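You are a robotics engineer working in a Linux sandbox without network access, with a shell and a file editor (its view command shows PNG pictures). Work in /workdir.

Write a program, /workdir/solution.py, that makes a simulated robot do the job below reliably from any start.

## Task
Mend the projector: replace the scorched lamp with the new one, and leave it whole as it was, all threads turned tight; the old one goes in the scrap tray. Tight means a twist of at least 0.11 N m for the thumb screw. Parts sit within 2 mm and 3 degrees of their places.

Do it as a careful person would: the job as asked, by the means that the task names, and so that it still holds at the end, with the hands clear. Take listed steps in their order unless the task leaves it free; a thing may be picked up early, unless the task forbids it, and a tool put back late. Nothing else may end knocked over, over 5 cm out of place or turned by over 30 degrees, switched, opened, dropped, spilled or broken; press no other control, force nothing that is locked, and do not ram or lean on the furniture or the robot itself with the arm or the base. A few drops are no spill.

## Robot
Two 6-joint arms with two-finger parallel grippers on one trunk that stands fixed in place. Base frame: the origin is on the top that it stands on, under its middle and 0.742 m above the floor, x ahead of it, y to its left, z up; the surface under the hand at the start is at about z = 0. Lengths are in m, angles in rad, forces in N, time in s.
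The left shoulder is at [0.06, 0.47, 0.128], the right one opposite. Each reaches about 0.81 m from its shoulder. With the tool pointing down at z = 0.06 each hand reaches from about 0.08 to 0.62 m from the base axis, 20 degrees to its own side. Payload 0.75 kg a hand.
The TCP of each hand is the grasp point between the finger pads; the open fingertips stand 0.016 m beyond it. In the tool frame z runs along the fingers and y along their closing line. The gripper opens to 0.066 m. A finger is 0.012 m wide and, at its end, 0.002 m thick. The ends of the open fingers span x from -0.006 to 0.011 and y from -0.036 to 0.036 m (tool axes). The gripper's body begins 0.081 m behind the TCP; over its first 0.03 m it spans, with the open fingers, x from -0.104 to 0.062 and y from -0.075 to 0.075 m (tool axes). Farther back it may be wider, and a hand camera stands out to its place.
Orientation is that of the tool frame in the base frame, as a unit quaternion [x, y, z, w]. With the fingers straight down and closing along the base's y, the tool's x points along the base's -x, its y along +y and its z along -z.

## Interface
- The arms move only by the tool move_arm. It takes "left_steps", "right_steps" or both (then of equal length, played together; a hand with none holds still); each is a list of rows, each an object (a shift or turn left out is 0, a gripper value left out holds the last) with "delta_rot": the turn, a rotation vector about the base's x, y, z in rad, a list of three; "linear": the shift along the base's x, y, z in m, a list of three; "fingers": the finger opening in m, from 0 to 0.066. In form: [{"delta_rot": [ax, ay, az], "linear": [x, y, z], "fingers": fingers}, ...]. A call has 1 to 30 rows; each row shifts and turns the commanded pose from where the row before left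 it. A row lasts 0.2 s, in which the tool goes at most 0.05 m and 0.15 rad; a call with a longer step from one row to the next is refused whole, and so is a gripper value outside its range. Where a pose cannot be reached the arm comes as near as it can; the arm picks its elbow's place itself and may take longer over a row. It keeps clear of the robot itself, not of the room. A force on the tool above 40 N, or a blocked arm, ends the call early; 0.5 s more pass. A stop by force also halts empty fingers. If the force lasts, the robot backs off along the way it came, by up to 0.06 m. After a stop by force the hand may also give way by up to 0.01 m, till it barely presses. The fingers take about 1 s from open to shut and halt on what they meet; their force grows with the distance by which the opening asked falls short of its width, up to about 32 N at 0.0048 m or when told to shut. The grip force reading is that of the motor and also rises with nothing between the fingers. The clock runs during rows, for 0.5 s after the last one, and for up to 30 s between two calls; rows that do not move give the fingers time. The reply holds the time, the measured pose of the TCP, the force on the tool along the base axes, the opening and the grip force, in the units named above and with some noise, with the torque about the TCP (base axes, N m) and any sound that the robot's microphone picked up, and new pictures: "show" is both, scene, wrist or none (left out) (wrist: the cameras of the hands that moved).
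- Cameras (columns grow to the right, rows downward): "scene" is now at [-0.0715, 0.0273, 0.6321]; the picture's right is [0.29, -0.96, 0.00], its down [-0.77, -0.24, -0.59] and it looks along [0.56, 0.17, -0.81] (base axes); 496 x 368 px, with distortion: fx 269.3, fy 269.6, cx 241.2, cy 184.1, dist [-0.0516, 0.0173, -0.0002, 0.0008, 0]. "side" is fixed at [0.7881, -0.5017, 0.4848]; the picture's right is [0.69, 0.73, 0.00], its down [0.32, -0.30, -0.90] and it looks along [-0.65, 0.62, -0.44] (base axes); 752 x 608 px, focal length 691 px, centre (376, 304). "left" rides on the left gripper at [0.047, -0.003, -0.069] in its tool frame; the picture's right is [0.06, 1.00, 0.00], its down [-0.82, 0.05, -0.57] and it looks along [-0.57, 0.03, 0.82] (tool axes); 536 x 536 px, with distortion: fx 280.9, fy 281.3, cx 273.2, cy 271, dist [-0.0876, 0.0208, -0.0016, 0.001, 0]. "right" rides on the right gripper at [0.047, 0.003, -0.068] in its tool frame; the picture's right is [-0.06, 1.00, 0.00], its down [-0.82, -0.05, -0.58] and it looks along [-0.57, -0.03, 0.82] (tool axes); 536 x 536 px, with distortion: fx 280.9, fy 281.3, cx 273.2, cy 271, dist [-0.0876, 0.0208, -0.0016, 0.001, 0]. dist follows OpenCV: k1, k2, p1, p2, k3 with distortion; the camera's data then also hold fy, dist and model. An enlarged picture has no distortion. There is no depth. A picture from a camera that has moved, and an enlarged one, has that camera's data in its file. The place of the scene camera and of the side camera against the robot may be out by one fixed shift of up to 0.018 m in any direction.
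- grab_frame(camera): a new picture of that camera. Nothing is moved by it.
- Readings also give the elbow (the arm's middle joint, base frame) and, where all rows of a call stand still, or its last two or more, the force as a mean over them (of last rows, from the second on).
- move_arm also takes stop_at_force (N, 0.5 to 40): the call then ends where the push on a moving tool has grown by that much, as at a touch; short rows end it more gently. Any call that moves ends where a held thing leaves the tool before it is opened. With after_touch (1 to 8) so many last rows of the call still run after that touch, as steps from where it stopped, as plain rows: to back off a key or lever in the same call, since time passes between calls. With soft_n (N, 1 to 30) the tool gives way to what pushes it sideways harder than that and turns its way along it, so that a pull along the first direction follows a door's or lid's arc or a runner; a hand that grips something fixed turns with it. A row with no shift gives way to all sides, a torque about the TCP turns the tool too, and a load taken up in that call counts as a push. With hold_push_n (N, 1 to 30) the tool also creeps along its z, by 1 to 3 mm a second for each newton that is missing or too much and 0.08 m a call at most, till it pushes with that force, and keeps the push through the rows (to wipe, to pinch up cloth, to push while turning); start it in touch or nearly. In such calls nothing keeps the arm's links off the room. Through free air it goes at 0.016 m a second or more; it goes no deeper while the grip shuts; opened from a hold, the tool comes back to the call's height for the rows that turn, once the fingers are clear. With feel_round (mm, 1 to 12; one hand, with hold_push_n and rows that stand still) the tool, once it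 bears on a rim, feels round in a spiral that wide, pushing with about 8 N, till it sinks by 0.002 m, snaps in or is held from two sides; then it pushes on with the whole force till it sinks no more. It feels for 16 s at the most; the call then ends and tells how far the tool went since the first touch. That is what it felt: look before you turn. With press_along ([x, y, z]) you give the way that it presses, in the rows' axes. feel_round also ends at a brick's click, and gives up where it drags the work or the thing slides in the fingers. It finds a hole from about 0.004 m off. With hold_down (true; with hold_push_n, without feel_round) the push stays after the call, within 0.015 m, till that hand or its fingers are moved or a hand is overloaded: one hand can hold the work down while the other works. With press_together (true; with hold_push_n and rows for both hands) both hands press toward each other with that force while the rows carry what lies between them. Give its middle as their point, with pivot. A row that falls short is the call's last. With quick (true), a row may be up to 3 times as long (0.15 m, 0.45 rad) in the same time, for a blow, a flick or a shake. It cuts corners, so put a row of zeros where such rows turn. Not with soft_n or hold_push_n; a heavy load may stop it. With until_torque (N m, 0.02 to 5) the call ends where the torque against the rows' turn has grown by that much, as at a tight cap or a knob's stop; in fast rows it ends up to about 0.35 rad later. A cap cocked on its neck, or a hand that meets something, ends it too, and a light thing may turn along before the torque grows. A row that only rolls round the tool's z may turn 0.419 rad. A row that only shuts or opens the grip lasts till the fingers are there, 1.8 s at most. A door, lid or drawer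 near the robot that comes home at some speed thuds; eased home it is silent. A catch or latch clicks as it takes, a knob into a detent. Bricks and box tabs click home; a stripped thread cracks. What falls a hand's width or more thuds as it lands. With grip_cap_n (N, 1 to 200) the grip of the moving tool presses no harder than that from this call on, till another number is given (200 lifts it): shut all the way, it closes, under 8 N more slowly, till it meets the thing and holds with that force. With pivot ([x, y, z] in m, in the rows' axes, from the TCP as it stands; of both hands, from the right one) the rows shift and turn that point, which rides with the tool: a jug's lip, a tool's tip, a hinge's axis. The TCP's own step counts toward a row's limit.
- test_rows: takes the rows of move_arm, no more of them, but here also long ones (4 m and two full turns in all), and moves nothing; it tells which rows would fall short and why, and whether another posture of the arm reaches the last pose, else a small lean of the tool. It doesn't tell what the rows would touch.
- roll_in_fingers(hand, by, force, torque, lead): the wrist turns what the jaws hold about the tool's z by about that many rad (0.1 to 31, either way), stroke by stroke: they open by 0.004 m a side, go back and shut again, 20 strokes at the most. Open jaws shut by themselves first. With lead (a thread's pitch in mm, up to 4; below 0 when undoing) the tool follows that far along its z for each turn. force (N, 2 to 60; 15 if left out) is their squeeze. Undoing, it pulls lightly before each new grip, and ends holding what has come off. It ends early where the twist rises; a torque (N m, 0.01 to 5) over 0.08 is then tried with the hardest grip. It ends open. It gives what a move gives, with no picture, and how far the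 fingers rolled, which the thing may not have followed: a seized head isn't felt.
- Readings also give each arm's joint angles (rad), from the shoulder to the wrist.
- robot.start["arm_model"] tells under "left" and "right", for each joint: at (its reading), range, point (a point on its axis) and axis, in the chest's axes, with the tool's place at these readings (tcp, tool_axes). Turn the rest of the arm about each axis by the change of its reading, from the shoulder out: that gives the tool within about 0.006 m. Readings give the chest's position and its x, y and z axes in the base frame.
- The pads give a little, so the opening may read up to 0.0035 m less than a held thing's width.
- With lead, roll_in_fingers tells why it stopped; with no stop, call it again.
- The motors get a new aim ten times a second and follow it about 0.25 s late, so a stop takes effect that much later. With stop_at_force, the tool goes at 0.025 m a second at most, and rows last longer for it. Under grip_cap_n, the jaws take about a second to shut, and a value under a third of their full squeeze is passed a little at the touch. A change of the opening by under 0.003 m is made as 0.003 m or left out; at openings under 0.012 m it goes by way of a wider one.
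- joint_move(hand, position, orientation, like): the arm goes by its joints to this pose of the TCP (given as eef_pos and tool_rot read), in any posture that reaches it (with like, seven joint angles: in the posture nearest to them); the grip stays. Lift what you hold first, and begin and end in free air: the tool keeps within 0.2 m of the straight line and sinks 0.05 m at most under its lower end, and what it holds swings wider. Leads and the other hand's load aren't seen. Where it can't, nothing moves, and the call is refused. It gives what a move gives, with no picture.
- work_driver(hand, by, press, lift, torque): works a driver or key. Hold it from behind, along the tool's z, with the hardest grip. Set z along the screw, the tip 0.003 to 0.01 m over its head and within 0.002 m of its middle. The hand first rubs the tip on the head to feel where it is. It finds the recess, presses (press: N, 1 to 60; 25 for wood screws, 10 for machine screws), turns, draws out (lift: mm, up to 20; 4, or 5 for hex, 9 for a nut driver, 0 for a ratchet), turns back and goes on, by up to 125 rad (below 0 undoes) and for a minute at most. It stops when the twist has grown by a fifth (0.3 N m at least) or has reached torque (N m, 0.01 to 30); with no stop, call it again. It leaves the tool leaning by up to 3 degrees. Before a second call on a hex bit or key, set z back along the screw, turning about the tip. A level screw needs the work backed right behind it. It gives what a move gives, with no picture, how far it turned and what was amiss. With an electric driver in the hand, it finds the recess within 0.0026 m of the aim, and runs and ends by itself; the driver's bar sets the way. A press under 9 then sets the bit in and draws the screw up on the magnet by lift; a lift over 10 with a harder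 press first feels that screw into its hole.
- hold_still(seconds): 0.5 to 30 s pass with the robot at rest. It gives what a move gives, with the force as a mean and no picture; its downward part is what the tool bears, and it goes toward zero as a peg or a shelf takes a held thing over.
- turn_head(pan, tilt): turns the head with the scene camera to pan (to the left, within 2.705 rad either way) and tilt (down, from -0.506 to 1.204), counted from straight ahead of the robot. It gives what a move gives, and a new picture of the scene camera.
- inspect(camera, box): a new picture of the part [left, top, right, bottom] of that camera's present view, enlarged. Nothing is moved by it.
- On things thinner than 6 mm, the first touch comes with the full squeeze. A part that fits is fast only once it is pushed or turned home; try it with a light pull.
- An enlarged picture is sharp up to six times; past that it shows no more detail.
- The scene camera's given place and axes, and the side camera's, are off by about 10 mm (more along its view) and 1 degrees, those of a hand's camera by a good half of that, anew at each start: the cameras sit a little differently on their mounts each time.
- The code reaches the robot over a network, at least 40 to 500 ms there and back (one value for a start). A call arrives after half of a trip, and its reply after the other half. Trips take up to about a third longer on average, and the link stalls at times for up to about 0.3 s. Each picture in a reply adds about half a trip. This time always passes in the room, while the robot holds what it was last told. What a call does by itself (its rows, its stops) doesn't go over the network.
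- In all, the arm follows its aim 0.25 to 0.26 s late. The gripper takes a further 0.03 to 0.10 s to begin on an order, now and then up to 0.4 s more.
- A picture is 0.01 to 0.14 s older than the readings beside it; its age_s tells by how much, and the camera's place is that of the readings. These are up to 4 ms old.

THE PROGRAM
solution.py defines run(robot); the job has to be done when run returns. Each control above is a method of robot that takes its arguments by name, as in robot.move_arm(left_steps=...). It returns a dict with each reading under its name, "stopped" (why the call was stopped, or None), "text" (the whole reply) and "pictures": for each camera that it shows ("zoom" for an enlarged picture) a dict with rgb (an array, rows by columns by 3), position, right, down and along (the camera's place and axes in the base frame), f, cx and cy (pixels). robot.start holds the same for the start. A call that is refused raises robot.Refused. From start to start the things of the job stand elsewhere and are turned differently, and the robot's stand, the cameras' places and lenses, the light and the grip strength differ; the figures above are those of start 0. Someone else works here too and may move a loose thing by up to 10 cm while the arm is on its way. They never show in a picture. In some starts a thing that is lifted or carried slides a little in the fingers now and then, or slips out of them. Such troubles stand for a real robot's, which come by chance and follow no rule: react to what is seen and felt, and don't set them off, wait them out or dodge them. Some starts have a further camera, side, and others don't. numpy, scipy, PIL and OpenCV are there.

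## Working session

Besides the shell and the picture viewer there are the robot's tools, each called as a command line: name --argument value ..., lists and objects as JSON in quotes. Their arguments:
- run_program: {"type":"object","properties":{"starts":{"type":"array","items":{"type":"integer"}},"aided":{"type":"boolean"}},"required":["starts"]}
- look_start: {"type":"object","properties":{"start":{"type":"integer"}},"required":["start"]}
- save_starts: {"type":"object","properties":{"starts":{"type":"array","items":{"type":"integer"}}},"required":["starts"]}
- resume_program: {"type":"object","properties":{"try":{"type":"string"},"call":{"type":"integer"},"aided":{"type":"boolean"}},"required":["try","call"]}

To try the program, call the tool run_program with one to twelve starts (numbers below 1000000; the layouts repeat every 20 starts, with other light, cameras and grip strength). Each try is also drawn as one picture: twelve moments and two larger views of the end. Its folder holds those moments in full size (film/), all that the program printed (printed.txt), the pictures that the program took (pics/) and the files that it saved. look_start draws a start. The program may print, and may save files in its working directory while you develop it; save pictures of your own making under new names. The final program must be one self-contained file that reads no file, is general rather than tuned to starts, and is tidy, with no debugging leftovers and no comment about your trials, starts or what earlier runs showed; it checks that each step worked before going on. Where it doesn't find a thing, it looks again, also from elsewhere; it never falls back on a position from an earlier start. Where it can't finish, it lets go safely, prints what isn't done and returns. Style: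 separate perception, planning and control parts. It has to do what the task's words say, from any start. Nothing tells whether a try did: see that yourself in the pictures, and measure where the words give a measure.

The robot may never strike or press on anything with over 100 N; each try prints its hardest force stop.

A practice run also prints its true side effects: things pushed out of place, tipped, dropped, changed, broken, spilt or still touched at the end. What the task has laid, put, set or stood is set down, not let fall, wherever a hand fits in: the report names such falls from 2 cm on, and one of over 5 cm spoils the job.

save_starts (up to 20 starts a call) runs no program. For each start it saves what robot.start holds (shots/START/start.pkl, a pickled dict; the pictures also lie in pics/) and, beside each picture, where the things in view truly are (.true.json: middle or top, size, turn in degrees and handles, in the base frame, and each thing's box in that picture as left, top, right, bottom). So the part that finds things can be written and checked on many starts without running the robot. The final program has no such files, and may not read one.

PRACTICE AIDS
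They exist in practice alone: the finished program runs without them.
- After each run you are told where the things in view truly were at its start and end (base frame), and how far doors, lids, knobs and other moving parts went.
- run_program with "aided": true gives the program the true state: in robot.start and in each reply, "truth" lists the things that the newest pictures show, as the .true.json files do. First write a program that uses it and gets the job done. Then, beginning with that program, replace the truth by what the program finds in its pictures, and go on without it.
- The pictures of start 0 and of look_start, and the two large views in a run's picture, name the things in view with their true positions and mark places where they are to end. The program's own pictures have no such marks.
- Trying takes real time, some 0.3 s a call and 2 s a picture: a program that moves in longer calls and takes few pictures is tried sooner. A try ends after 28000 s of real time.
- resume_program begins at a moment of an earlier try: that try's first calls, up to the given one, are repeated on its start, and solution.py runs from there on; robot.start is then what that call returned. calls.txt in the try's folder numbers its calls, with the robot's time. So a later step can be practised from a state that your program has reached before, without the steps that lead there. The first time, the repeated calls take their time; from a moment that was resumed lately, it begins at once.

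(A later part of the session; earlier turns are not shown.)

```bash
cd /workdir && cat src/d_find.py src/e_plan.py
```

```text
# ----------------------------------------------------------------------------------------------
# Perception: finding things whose place is not known yet
# ----------------------------------------------------------------------------------------------

LOOSE = np.array([0.03, 0.03, 0.03, 0.1, 0.1, 0.1])     # slack of a fit that may move freely
FLAT = np.array([0.02, 0.02, 0.02, 0.05, 0.05, 0.05])   # slack of a fit near a resting pose


def hand_camera_mount(picture, nominal, opening):
    """The camera's true pose in the tool frame, from how the fingers lie in its picture."""
    def across(view, guess, shift_px):
        return pose(at=guess[:3, 3] + view.camera[:3, :2] @ (shift_px / picture.focal * 0.09))

    guesses = [pose(at=nominal[:3, 2] * depth) for depth in np.arange(-0.021, 0.0211, 0.003)]
    fit = search([View(picture, nominal)], finger_edges(opening), guesses, [0.008, 0.005, 0.008, 0.007, 0.007, 0.007],
                 30, across, prior=np.eye(4))
    return inv(fit.pose) @ nominal, fit


def peaks(view, level, score, size, least=0.3):
    """Places on a level plane where a patch of that size outscores its surroundings, best first."""
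    cell = 0.005
    grid = np.stack(np.meshgrid(np.arange(-0.2, 0.65, cell), np.arange(-0.7, 0.75, cell), [level]), -1)[:, :, 0]
    points = apply(inv(view.camera), grid)
    pixels = view.picture.project(points)
    seen = view.picture.inside(pixels) & (points[..., 2] > 0.6 * np.hypot(points[..., 0], points[..., 1]))
    seen[seen] = ~view.obstacles.hides(grid[seen], view.camera[:3, 3])
    if not seen.any():
        return []
    channels = [view.picture.sample(channel, pixels, 1.0) for channel in range(RED + 1)]
    values = np.where(seen, score(channels, np.median(channels[LIGHT][seen])), 0).astype(np.float32)
    contrast = ndimage.gaussian_filter(values, 0.3 * size / cell) - 0.7 * ndimage.gaussian_filter(values, size / cell)
    found = (contrast == ndimage.maximum_filter(contrast, int(size / cell))) & (contrast > least)
    return list(grid[found][np.argsort(-contrast[found])])


def is_yellow(channels, usual):
    return channels[YELLOW] > 0.75 * channels[LIGHT] + 10


def is_red(channels, usual):
    return channels[RED] > 0.9 * channels[LIGHT] + 10


def is_dark(channels, usual):
    return (channels[LIGHT] < 0.5 * usual) + 2.0 * (channels[GREEN] > 0.8 * channels[LIGHT] + 15)


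def is_bluish(channels, usual):
    return (channels[BLUE] > 1.03 * channels[LIGHT]) & (channels[LIGHT] < usual)


def spun(at, rots, count, span=2 * np.pi):
    """Poses at a place: each of the orientations, turned about the upright in count steps."""
    return [pose(at=at) @ turn(Z * span * k / count) @ rot for rot in rots for k in range(count)]


def rummage(view, shape, guesses, reach, slack=FLAT):
    """The best fit from guesses that may be reach metres off sideways."""
    scale = view.picture.focal[0] / np.linalg.norm(guesses[0][:3, 3] - view.camera[:3, 3])
    blur = float(np.clip(np.round(0.005 * scale) / 2, 1, 4))
    return search([view], shape, guesses, slack, reach * scale, slid, 5, blur)


def track(view, shape, where, reach, slack=FLAT):
    """The fit of a thing that is expected within reach of a pose."""
    near = refine([view], shape, where, slack)
    if near.good(0.8):
        return near
    guesses = [moved(where, np.r_[0, 0, rise, 0, 0, yaw]) for rise in (0, -0.008, 0.008) for yaw in (0, -0.1, 0.1)]
    return max(near, rummage(view, shape, guesses, reach, slack), key=lambda fit: fit.share * np.sqrt(fit.count))


def best_of(fits, least):
    """The first fit that is clearly right, else the best one that is good enough, else None."""
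    best = None
    for fit in fits:
        if fit.good(least) and (best is None or fit.share > best.share):
            best = fit
        if fit.good(least + 0.15):
            break
    return best


def lamp_height(up):
    """Height of a resting lamp's frame over its support, if its own axis up points upward."""
    return -np.min(LAMP_BOX @ up)


def lamp_rests(spot, level):
    """Poses of a lamp that rests on any of its five flat sides, with its body's middle over a spot."""
    rests = [shift(z=lamp_height(up)) @ upended(up) for up in (X, Z, -X, Y, -Y)]
    rests = [shift(*-apply(rest, LAMP_BOX.mean(0))[:2]) @ rest for rest in rests]
    return spun((spot[0], spot[1], level), rests, 24)


def screw_rests(cover, side):
    """Poses of a screw in a hole of the cover: upright at several heights, or tipped to any side."""
    hole = cover @ shift(0, side * SCREW_Y, 0.0027)
    tipped = [turn(X * 0.54) @ shift(z=0.002)]
    return [hole @ shift(z=z) for z in (-0.0047, 0, 0.0053)] + [hole @ rest for rest in spun((0, 0, 0), tipped, 16)]


def upward_axis(thing):
    """The thing's own axis that points most nearly upward."""
    return max([X, -X, Y, -Y, Z, -Z], key=lambda axis: (thing[:3, :3] @ axis)[2])


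def levelled(where, height):
    """A pose with its small tilt taken out, at that height."""
    rot = upended(where[:3, :3] @ upward_axis(where))[:3, :3] @ where[:3, :3]
    return pose(rot, np.r_[where[:2, 3], height])


def grounded(view, where, height):
    """A pose seen from afar, levelled and moved along its line of sight to that height."""
    return pose(levelled(where, height)[:3, :3], view.on_level(view.pixels(where[:3, 3]), height)[0])


def over_case(projector, point, margin=0.0):
    """Whether a point lies over the projector."""
    x, y, _ = apply(inv(projector), point) / MM
    return CASE[0] - margin / MM < x < CASE[1] + margin / MM and CASE[2] - margin / MM < y < CASE[3] + margin / MM


def spots_on_supports(view, projector, rise, score, size):
    """Likely places of a thing of that height on the projector or the table, at the height of the support."""
    on_top = [spot for spot in peaks(view, TOP + rise, score, size, 0.15) if over_case(projector, spot, 0.02)]
    on_table = [spot for spot in peaks(view, rise, score, size, 0.15) if not over_case(projector, spot, -0.02)]
    return [spot - rise * Z for spot in on_table[:5] + on_top[:3]]


def find_projector(view):
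    """The projector's pose in a view, or None."""
    fit = best_of((rummage(view, PROJECTOR, spun(spot, [shift(-0.07)], 48), 0.02)
                   for spot in peaks(view, TOP, is_yellow, 0.05, 0.15)[:5]), 0.45)
    return fit and grounded(view, fit.pose, TOP)


def find_tray(view):
    """The tray's pose in a view, or None."""
    fit = best_of((rummage(view, TRAY, spun(spot * [1, 1, 0], [np.eye(4)], 18, np.pi), 0.05)
                   for spot in peaks(view, 0.015, is_red, 0.12, 0.15)[:3]), 0.45)
    return fit and grounded(view, fit.pose, 0.0)


def find_cover(view, closer, projector):
    """The cover's pose in a view, or None; closer gives a better view round a point."""
    fit = best_of((rummage(closer(view, spot, 0.11), COVER, spun(spot + LIP * Z, [np.eye(4)], 24, np.pi), 0.04)
                   for spot in spots_on_supports(view, projector, LIP, is_bluish, 0.09)), 0.45)
    return fit and grounded(view, fit.pose, LIP + TOP * (fit.pose[2, 3] > TOP / 2))


def find_lamp(view, closer, projector, shape):
    """A lamp's pose in a view, or None; closer gives a better view round a point."""
    fit = best_of((rummage(closer(view, spot + 0.035 * Z, 0.085), shape, lamp_rests(spot, spot[2]), 0.035)
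                   for spot in spots_on_supports(view, projector, 0.035, is_dark, 0.07)), 0.45)
    if fit is None:
        return None
    height = lamp_height(upward_axis(fit.pose))
    return grounded(view, fit.pose, height + TOP * (fit.pose[2, 3] - height > TOP / 2))


# ----------------------------------------------------------------------------------------------
# Planning: reach, clearance and routes of one arm
# ----------------------------------------------------------------------------------------------

class Kinematics:
    """The six turning joints of one arm, from the model that the robot tells."""

    def __init__(self, model, chest):
        self.offsets = np.zeros(6)       # true joint angles less read ones
        self.used = [i for i, axis in enumerate(model["axis"]) if np.any(axis)]
        self.at = np.array(model["at"])[self.used]
        self.range = np.array(model["range"])[self.used]
        self.axes = np.array([unit(model["axis"][i]) for i in self.used])
        self.points = np.array(model["point"])[self.used] + chest
        self.tool = pose(Rotation.from_matrix(np.array(model["tool_axes"]).T).as_matrix(), model["tcp"] + chest)
        self.shoulder = self.points[1]
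        self.roll_sense = np.sign(self.axes[5] @ self.tool[:3, 2])

    def chain(self, joints):
        """The tool's pose, and each joint's axis and a point on it."""
        chain, axes, points = np.eye(4), [], []
        for axis, point, angle in zip(self.axes, self.points, joints - self.at):
            axes.append(chain[:3, :3] @ axis)
            points.append(chain[:3, :3] @ point + chain[:3, 3])
            rot = cv2.Rodrigues(axis * angle)[0]
            chain = chain @ pose(rot, point - rot @ point)
        return chain @ self.tool, np.array(axes), np.array(points)

    def forward(self, joints):
        """The tool's pose and its Jacobian."""
        tool, axes, points = self.chain(joints)
        return tool, np.c_[np.cross(axes, tool[:3, 3] - points), axes].T

    def solve(self, target, near):
        """The joint angles next to near that give the target pose, or None; their ranges are not checked."""
        joints = np.array(near, float)
        for _ in range(25):
            tool, jacobian = self.forward(joints)
            miss = gap(tool, target)
            if np.abs(miss).max() < 2e-5:
                return joints
            step = np.linalg.solve(jacobian.T @ jacobian + 1e-6 * np.eye(6), jacobian.T @ miss)
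            joints += step * min(1, 0.5 / np.abs(step).max())
        return None

    def stretch(self, tool):
        """Distance of the wrist from the shoulder."""
        return np.linalg.norm(apply(tool, (0, 0, -0.2)) - self.shoulder)

    def allows(self, joints, margin):
        """Whether the joints keep a margin from their stops, and the wrist from its straight position."""
        if joints is None:
            return False
        read = joints - self.offsets
        return read[4] > 0.15 + margin and np.all((read > self.range[:, 0] + margin) & (read < self.range[:, 1] - margin))

    def posture(self, tool):
        """Joint angles, elbow up, that reach a pose with some ease, or None."""
        if self.stretch(tool) > 0.592:
            return None
        facing = heading(apply(tool, (0, 0, -0.2)) - self.shoulder)
        waist = self.at[0] + self.axes[0, 2] * wrap(facing - heading(self.points[4] - self.shoulder))
        joints = np.array([waist, 0.2, 1.7, 0, 1.2, 0])
        seed = self.chain(joints)[0]
        twist = inv(seed) @ upended(-seed[:3, 2]).T @ upended(-tool[:3, 2]) @ tool
        joints[5] = self.roll_sense * heading(twist[:3, 0])
        joints = self.solve(tool, joints)
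        if joints is not None:
            joints[5] = wrap(joints[5])
        return joints if self.allows(joints, 0.15) and abs(joints[3]) < 1.5 else None


def spread(a, b, count):
    return np.linspace(np.asarray(a, float), np.asarray(b, float), count).reshape(-1, 3)


def finger_points(opening):
    """Points on the fingers' outer corners, in the tool frame."""
    y = opening / 2 / MM
    tips = [(-2, y, 16), (7, y, 16), (-2, y + 2.5, 16), (8.5, y + 2.5, 15)]
    roots = [(-28, y + 7, -56), (24, y + 5, -56), (-28, y + 35, -56), (24, y + 35, -56)]
    points = spread(tips, roots, 10)
    return MM * np.r_[points, points * [1, -1, 1]]


def palm_points():
    """Points on the gripper's body and its cameras, in the tool frame."""
    grid = [(x, y, z) for x in (-45, 0, 45) for y in np.linspace(-75, 75, 7) for z in (-81, -115)]
    grid += [(x, y, z) for x in (-104, -75, 62) for y in (-45, 0, 45) for z in (-81, -115, -150)]
    return MM * np.array(grid + [(x, y, -57) for x in (35, 60) for y in (-15, 15)], float)


def box_points(low, high, count=3):
    """Points on a box's surface."""
    grid = np.stack(np.meshgrid(*np.linspace(low, high, count).T), -1).reshape(-1, 3)
    return grid[np.any((grid == low) | (grid == high), 1)]


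def distances(points, shape):
    """How far each point stays outside a shape's blocks; near their corners it errs low."""
    return np.min([(points @ planes[:, :3].T + planes[:, 3]).max(1) for planes in shape.blocks], 0)


def post(a, b, radius):
    """A block round the stretch from a to b."""
    ring = apply(upended(unit(np.subtract(b, a))).T, circle(0, 0, 0, radius / MM, 8))
    return block(np.r_[ring + np.asarray(a) / MM, ring + np.asarray(b) / MM])


def straight(start, goal, step, swing):
    """Poses on the straight way to a goal, the start left out."""
    way = gap(start, goal)
    count = int(max(np.linalg.norm(way[:3]) / step, np.linalg.norm(way[3:]) / swing)) + 1
    return [moved(start, way * (k + 1) / count) for k in range(count)]


def raised(tool, height):
    return shift(z=max(0.0, height - tool[2, 3])) @ tool


class Planner:
    """Tells which poses and routes one arm can take among obstacles."""

    PALM = palm_points()
    STEP, SWING = 0.03, 0.11

    def __init__(self, kinematics):
        self.kinematics = kinematics

    def clearance(self, tool, opening, obstacles, load=None):
        """The hand's least distance from obstacles, less a margin for each of its parts."""
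        least = min(distances(apply(tool, finger_points(opening)), obstacles).min() - 0.003,
                    distances(apply(tool, self.PALM), obstacles).min() - 0.012,
                    distances(apply(tool, [(0, 0, -0.15), (0, 0, -0.2)]), obstacles).min() - 0.05)
        return least if load is None else min(least, distances(apply(tool, load), obstacles).min())

    def fits(self, tools, opening, obstacles):
        """Whether the hand can be at all of these poses."""
        return (all(self.clearance(tool, opening, obstacles) >= 0 for tool in tools)
                and all(self.kinematics.posture(tool) is not None for tool in tools))

    def follows(self, joints, path):
        """The joint angles along a path, or None where the arm cannot follow it."""
        track = [joints]
        for tool in path:
            track.append(self.kinematics.solve(tool, track[-1]))
            if not self.kinematics.allows(track[-1], 0.01) or np.abs(track[-1] - track[-2]).max() > 0.5:
                return None
        return np.array(track)

    def level_way(self, joints, start, goal, bow):
        """A path from start to goal that turns as the joints would; bow blends it toward their arc."""
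        near, far = self.kinematics.solve(start, joints), self.kinematics.posture(goal)
        if near is None or far is None:
            return None
        count = int(np.abs(far - near).sum() / 0.05) + 2
        arc = [self.kinematics.chain(near + (far - near) * t)[0] for t in np.linspace(0, 1, count)]
        for tool, at in zip(arc, np.linspace(start[:3, 3], goal[:3, 3], count)):
            tool[:3, 3] = at + bow * (tool[:3, 3] - at)
        path = [start]
        for tool, after in zip(arc[1:], arc[2:]):
            ahead = gap(path[-1], after)
            if np.linalg.norm(ahead[:3]) > self.STEP or np.linalg.norm(ahead[3:]) > self.SWING:
                path.append(tool)
        return path[1:] + [goal]

    def route(self, joints, start, goal, opening, obstacles, load=None):
        """The lowest way up, across and down to a goal that keeps clear of the obstacles, or None."""
        heights = np.arange(min(start[2, 3], goal[2, 3]), 0.33, 0.015)
        for spare in (0.012, 0.004, -0.004):
            for height, bow in ((height, bow) for height in heights for bow in (0, 1)):
                up, over = raised(start, height), raised(goal, height)
                across = self.level_way(joints, up, over, bow)
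                if across is None or any(self.clearance(tool, opening, obstacles, load) < spare for tool in across[:-1]):
                    continue
                path = straight(start, up, 0.015, 1) + [up] + across + [over] + straight(over, goal, 0.015, 1)
                if self.follows(joints, path) is not None:
                    return path
        return None

    def lookout(self, point, opening, obstacles):
        """A pose from which the hand's camera sees a point from above, or None."""
        outward = pose(at=point) @ turn(Z * heading(point - self.kinematics.shoulder))
        poses = (outward @ turn(Y * (np.pi - lean)) @ shift(z=-back)
                 for back in (0.1, 0.14) for lean in np.radians([0, 15, -15, 30, 45]))
        return next((tool for tool in poses if self.fits([raised(tool, tool[2, 3] + 0.02), tool], opening, obstacles)), None)


# ----------------------------------------------------------------------------------------------
# Planning: grasps, and how to get a lamp upright
# ----------------------------------------------------------------------------------------------

class Grasp:
    """The tool's pose in a thing's frame, the width between the pads, and the opening to come with."""

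    PAD = np.array([0.0025, 0, 0.008])     # the middle of the pads' ends, in the tool frame

    def __init__(self, point, closing, approach, width, opening):
        y, z = unit(closing), unit(approach)
        self.pose = pose(np.c_[np.cross(y, z), y, z], point) @ shift(*-self.PAD)
        self.width, self.opening = width, opening

    def poses(self, thing, back=0.04):
        """The tool's poses at the thing and drawn back from it."""
        return [thing @ self.pose, thing @ self.pose @ shift(z=-back)]

    def lean(self, thing):
        return angle_between((thing @ self.pose)[:3, 2], -Z)


def handle_grasp(height, lean, side):
    """A grasp on the faces of an upright tab. The camera lies to that side in y, and the hand leans toward it."""
    return Grasp((0, 0, height), side * X, -np.cos(lean) * Z - side * np.sin(lean) * Y, 0.012, 0.028)


def lamp_grasps():
    """Grasps on a lamp's tab, by its faces or ends, and across its body, whose fingers stay off the rest."""
    grasps = []
    for s in (-1, 1):
        for angle in np.radians(np.arange(-80, 81, 10)):
            along, aside = np.cos(angle) * Z, np.sin(angle)
            grasps += [Grasp((0, 0, 0.013), s * X, -along - aside * Y, 0.012, 0.028),
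                       Grasp((0, 0, 0.013), s * Y, -along - aside * X, 0.0415, 0.06)]
        for out in (X, -X, Y, -Y):
            point = out * (LAMP_BOX[1] @ np.abs(out) - 0.011) - 0.028 * Z
            grasps.append(Grasp(point, s * Z, -out, 0.056, 0.066))
    body = box(*(LAMP_BOX.T.ravel() / MM))
    return [g for g in grasps if distances(apply(g.pose, finger_points(g.opening)), body).min() > 0.003]


LAMP_GRASPS = lamp_grasps()
LAMP_POINTS = box_points(*LAMP_BOX)
COVER_POINTS = np.r_[box_points(np.array([-0.042, -0.069, 0]), np.array([0.042, 0.069, 0.004]), 4),
                     [(0, s * SCREW_Y, -0.010) for s in (-1, 1)]]


def bay_grasp(planner, projector, height, rise, side):
    """The least leaning grasp on a tab in the bay that the arm can lift by rise, or None."""
    for lean in np.radians([8, 12, 16, 20, 24, 28]):
        grasp = handle_grasp(height, lean, side)
        tool = projector @ shift(z=rise) @ grasp.pose
        if planner.kinematics.stretch(tool) < 0.58 + 0.02 * lean and planner.kinematics.posture(tool) is not None:
            return grasp
    return None


class LampPlanner:
    """Finds the next pick and place that brings a lamp to stand ready for a last grasp."""

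    def __init__(self, planner, obstacles, last):
        self.planner, self.obstacles, self.last = planner, obstacles, last
        shoulder = planner.kinematics.shoulder
        ring = [shoulder * [1, 1, 0] + radius * np.array([np.cos(a), np.sin(a), 0])
                for radius in (0.28, 0.34, 0.4) for a in np.radians([-60, -45, -30, -15, 0, 15])]
        self.spots = [spot for spot in ring if distances(spot[None] + 0.12 * Z, obstacles)[0] > 0.1
                      and distances(spot[None] + 0.1 * Z, obstacles)[0] > 0.095]

    def fits(self, lamp, grasp):
        return self.planner.fits(grasp.poses(lamp), grasp.opening, self.obstacles)

    def ready(self, lamp):
        return lamp[2, 2] > 0.95 and self.fits(lamp, self.last)

    def picks(self, lamp, lean=0.0):
        """The grasps that the lamp allows where it is, those that lean about so much first."""
        level = [g for g in LAMP_GRASPS if abs((lamp @ g.pose)[2, 1]) < 0.6 and g.lean(lamp) < 1.1]
        return [g for g in sorted(level, key=lambda g: abs(g.lean(lamp) - lean)) if self.fits(lamp, g)]

    def places(self, lamp, up):
        """Poses on the free table with the axis up pointing upward, those nearest the lamp's first."""
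        rest = shift(z=lamp_height(up)) @ upended(up)
        poses = [place for spot in self.spots for place in spun(spot, [rest], 12)]
        return sorted(poses, key=lambda p: np.linalg.norm(gap(lamp, p) * [1, 1, 1, 0.1, 0.1, 0.1]))

    def stand(self, lamp, count=None):
        """A grasp and a place that make the lamp ready at once, or None."""
        places = self.places(lamp, Z)[:count]
        for grasp in self.picks(lamp, 0.0 if lamp[2, 2] > 0.7 else 0.7):
            if grasp.lean(np.eye(4)) < 1.25:
                for place in places:
                    if self.fits(place, grasp) and self.ready(place):
                        return grasp, place
        return None

    def next_move(self, lamp):
        """The grasp and place of the next move, or None; if need be the lamp first goes where it has room."""
        move = self.stand(lamp)
        if move is None:
            picks = self.picks(lamp)
            for place in self.places(lamp, upward_axis(lamp)) if picks else []:
                grasp = next((g for g in picks if self.fits(place, g)), None)
                if grasp is not None and self.stand(place, 40):
                    return grasp, place
        return move


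TABLE = box(-2000, 2000, -2000, 2000, -500, 0)


def stand(shoulders):
    """The head's pole and the arms' bases."""
    base = Shape(post((0, 0, 0), (0, 0, 0.02), 0.11), post((0, 0, 0), (0, 0, 0.19), 0.07), box(-200, 0, -50, 50, 0, 55))
    return Shape(post((0, 0, 0), (0, 0, 0.09), 0.05), post((0, 0, 0.08), (-0.13, 0, 0.45), 0.026),
                 *[base.placed(shift(*at[:2])) for at in shoulders])


def surroundings(projector):
    """The projector with its lens, and the room behind it in which its leaflet stands."""
    leaflet = block([(x, y, z) for x, z in [(165, -107), (290, 160), (480, 160), (480, -107)] for y in (-310, 400)])
    return Shape(CASE_BLOCKS, box(-84, -70, 80, 165, -95, -12), leaflet).placed(projector)
```

```bash
cd /workdir && cat src/f_arm.py
```

```text
# ----------------------------------------------------------------------------------------------
# Control: the arms and the head
# ----------------------------------------------------------------------------------------------

class Trouble(Exception):
    """A step did not work."""


class Arm:
    """One soft arm with its hand and camera. Poses given and returned are true ones, as far as known."""

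    STICKING = np.array([2.5, 11, 7, 3, 4, 4]) * 1e-3         # how far each joint trails its command
    STIFFNESS = np.array([150, 345, 365, 60, 120, 10.0])      # N m per rad
    ROUGH, FINE = (1.5 * MM, 2.5 * MM, 0.03), (0.6 * MM, 1.5 * MM, 0.012)     # misses sideways, in height, in turn

    def __init__(self, robot, name):
        self.robot, self.name = robot, name
        self.kinematics = Kinematics(robot.start["arm_model"][name], np.array(robot.start["chest position"]))
        self.planner = Planner(self.kinematics)
        self.side = np.sign(self.kinematics.shoulder[1])
        self.trail = np.zeros(6)      # commanded joint angles less read ones
        self.load = None
        self.heard = ""
        self.take(robot.start)
        reach = self.kinematics.forward(self.joints)[1][:3]
        self.doubt = np.linalg.inv(np.eye(6) / 0.05 ** 2 + reach.T @ reach / 0.007 ** 2)     # covariance of the offsets
        self.learnt_at = np.full(6, np.inf)
        picture = Picture(robot.start["pictures"][name])
        self.mount = self.nominal_mount = inv(self.read) @ picture.reported
        self.mount_share = 0.0
        self.calibrate(picture)

    def take(self, reply):
        """Keep the readings of a reply."""
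        name = self.name
        self.read = pose(Rotation.from_quat(reply[name + "_tool_rot"]).as_matrix(), reply[name + "_eef_pos"])
        rounded = np.array(reply[name + "_joint angles"])[self.kinematics.used]
        exact = self.kinematics.solve(self.read, rounded)
        self.read_joints = rounded if exact is None else exact
        self.opening = reply[name + "_grip_width"]
        self.twist = -np.array(reply[name + "_torque"]) @ self.read[:3, 2]
        self.heard += reply["text"]

    @property
    def joints(self):
        return self.read_joints + self.kinematics.offsets

    @property
    def pose(self):
        return self.kinematics.chain(self.joints)[0]

    def links(self):
        """Blocks round the upper arm, the forearm and the hand."""
        points = self.kinematics.chain(self.joints)[2]
        palm = Shape(box(-104, 62, -45, 45, -150, -81), box(-45, 45, -75, 75, -120, -81), box(-15, 15, -45, 45, -81, 16))
        return Shape(post(points[1], points[2], 0.04), post(points[2], points[4], 0.035),
                     post(points[4], points[5], 0.04), palm.placed(self.pose))

    def picture(self):
        return Picture(self.robot.grab_frame(camera=self.name)["pictures"][self.name])

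    def view(self, picture, obstacles):
        return View(picture, self.pose @ self.mount, Shape(obstacles, gripper_blocks(self.opening).placed(self.pose)))

    def calibrate(self, picture):
        """Measure how the camera sits on the empty hand, if the fingers show better than before."""
        mount, fit = hand_camera_mount(picture, self.nominal_mount, self.opening)
        if fit.share > self.mount_share:
            self.mount, self.mount_share = mount, fit.share

    def learn(self, seen, rest, noise):
        """Refine the joints' offsets by a thing that is seen at one pose and must be at another.

        noise tells how well its height and its turns about x, y and z are known. Gives its pose as seen after that.
        """
        ahead, miss = inv(self.pose) @ seen, gap(seen, rest)[2:]
        _, axes, points = self.kinematics.chain(self.joints)
        slopes = np.c_[np.cross(axes, seen[:3, 3] - points), axes].T[2:]
        weight = np.linalg.inv(slopes @ self.doubt @ slopes.T + np.diag(np.square(noise)))
        if np.abs(self.read_joints - self.learnt_at)[:5].max() > 0.1 and miss @ weight @ miss < 36:
            gain = self.doubt @ slopes.T @ weight
            self.kinematics.offsets = self.kinematics.offsets + gain @ miss
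            self.doubt = self.doubt - gain @ slopes @ self.doubt + np.eye(6) * 0.002 ** 2
            self.learnt_at = self.read_joints
        return self.pose @ ahead

    def send(self, rows, **options):
        """Play rows; tells whether they all ran."""
        for k in range(0, len(rows), 30):
            reply = self.robot.move_arm(**{self.name + "_steps": rows[k:k + 30]}, **options)
            self.take(reply)
            if reply["stopped"]:
                self.trail = np.zeros(6)
            if self.load is not None and ("left the tool" in reply["text"] or self.opening < 0.004):
                lost = self.let_load_be()
                raise Trouble(f"the {lost.name} slipped from the fingers")
            if reply["stopped"] or "out of reach" in reply["text"]:
                return False
        return True

    def let_load_be(self):
        thing, self.load = self.load, None
        thing.put(thing.pose)
        return thing

    def command(self, aims):
        """Lead the command through joint angles; tells whether nothing stopped it."""
        tools = [self.kinematics.chain(joints - self.kinematics.offsets)[0] for joints in [self.joints + self.trail] + aims]
        rows = []
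        for before, after in zip(tools, tools[1:]):
            way = gap(before, after)
            count = int(max(np.linalg.norm(way[:3]) / 0.045, np.linalg.norm(way[3:]) / 0.14)) + 1
            rows += [{"linear": (way[:3] / count).tolist(), "delta_rot": (way[3:] / count).tolist()}] * count
        ran = self.send(rows + [{}])
        self.trail = ran * (aims[-1] - self.joints)
        return ran

    def slack(self):
        """The part of the trail that the joints' friction explains."""
        return np.clip(self.trail, -self.STICKING, self.STICKING)

    def follow(self, path, touching=False):
        """Go along a path of poses, with each joint's command ahead of it by its sticking.

        When touching, a shortfall is kept in mind as pressure; else it is taken for friction.
        """
        track = self.planner.follows(self.joints, path)
        if track is None:
            raise Trouble(f"the {self.name} arm cannot reach {np.round(path[-1][:3, 3], 2)}")
        rest, trail, aims = track[0], self.slack(), []
        for joints in track[1:]:
            going = np.abs(joints - rest) > 0.0012
            trail = np.where(going, np.sign(joints - rest) * self.STICKING, trail)
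            rest = np.where(going, joints, rest)
            aims.append(joints + trail)
        if not self.command(aims):
            raise Trouble(f"the {self.name} arm was stopped on its way")
        if not touching:
            self.trail = np.where((self.joints - track[0]) * np.sign(trail) > 0.0015, trail, self.slack())

    def move(self, target, step=0.012, touching=False):
        self.follow(straight(self.pose, target, step, 0.1), touching)

    def travel(self, goal, obstacles):
        """Go to a pose round the obstacles."""
        load = None if self.load is None else apply(self.load.local, self.load.points)
        path = self.planner.route(self.joints, self.pose, goal, self.opening, obstacles, load)
        if path is None:
            raise Trouble(f"the {self.name} arm has no free way to {np.round(goal[:3, 3], 2)}")
        self.follow(path)

    def miss(self, target, focus=(0, 0, 0)):
        """How far a point of the tool is from its target sideways and in height, and the tool in turn."""
        miss = gap(self.pose @ pose(at=focus), target @ pose(at=focus))
        return np.array([np.hypot(*miss[:2]), abs(miss[2]), np.linalg.norm(miss[3:])])

    def settle(self, target, within, focus=(0, 0, 0)):
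        """Go to a pose in free air till the miss is within bounds."""
        for _ in range(7):
            if np.all(self.miss(target, focus) < within):
                return
            self.move(target)
        if np.any(self.miss(target, focus) > 3 * np.array(within)):
            raise Trouble(f"the {self.name} hand does not get to its place")

    def push(self, force):
        """Bear on what the hand holds with about this force; tells whether nothing stopped it."""
        joints = self.joints
        lead = self.kinematics.forward(joints)[1][:3].T @ force / self.STIFFNESS
        lead += np.clip(8 * lead, -self.STICKING, self.STICKING)
        return self.command([joints + self.trail + (lead - self.trail) * part for part in (0.5, 1)])

    def ease(self):
        """Take the pressure off."""
        if np.abs(self.trail - self.slack()).max() > 0.002:
            self.command([self.joints + self.slack()])
        self.trail = self.slack()

    def centre(self):
        """Bring the command to where the arm is, so that it has no reason to creep."""
        self.command([self.joints])

    def touch_down(self, expected, beyond=0.016):
        """Lower the load to about a pose and on till it rests; tells whether it does."""
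        for depth in np.arange(0.002, beyond, 0.003):
            target = shift(z=-depth) @ expected
            self.move(target, 0.005, touching=True)
            if self.pose[2, 3] - target[2, 3] > 0.003:
                self.ease()
                return True
        self.ease()
        return False

    def roll_rows(self, angle):
        """Rows that turn the wrist's last joint alone."""
        count = int(abs(angle) / 0.41) + 1
        axis = self.kinematics.chain(self.read_joints + self.trail)[0][:3, 2]
        return [{"delta_rot": (axis * angle / count).tolist()}] * count

    def roll(self, angle, **options):
        """Turn about the tool's z; tells whether nothing stopped it."""
        ran = self.send(self.roll_rows(angle), **options)
        self.trail[5] = ran * np.sign(angle) * self.kinematics.roll_sense * self.STICKING[5]
        return ran

    def room_to_roll(self, sense):
        """How far the wrist can still turn about the tool's z in that sense."""
        return 2.85 - sense * self.kinematics.roll_sense * self.read_joints[5]

    def open(self, opening):
        if self.load is not None:
            self.let_load_be()
        if abs(self.opening - opening) > 0.003:
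            self.send([{"fingers": opening}])

    def close(self, width, squeeze=200):
        """Shut the fingers on something of that width."""
        self.send([{"fingers": 0.0}], grip_cap_n=squeeze)
        if not -0.0045 < self.opening - width < 0.003:
            raise Trouble(f"the {self.name} hand holds {self.opening / MM:.0f} mm instead of {width / MM:.0f} mm")


class Head:
    """The head with the scene camera."""

    GLANCES = [(0.15, 1.1), (0.8, 1.15), (-0.6, 1.15), (0.3, 0.8)]

    def __init__(self, robot):
        self.robot = robot
        self.error = np.eye(4)        # takes the camera's reported pose to its true one

    def views(self, obstacles):
        for pan, tilt in self.GLANCES:
            picture = Picture(self.robot.turn_head(pan=pan, tilt=tilt)["pictures"]["scene"])
            yield View(picture, self.error @ picture.reported, obstacles)

    def zoom(self, view, point, radius):
        """An enlarged view round a point of the present one."""
        size = np.array([view.picture.width, view.picture.height])
        half = radius * view.picture.focal[0] / np.linalg.norm(point - view.camera[:3, 3]) * size / size[1]
        middle = np.clip(view.pixels(point), half, size - half)
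        reply = self.robot.inspect(camera="scene", box=np.r_[middle - half, middle + half].astype(int).tolist())
        picture = Picture(reply["pictures"]["zoom"])
        return View(picture, self.error @ picture.reported, view.obstacles)
```

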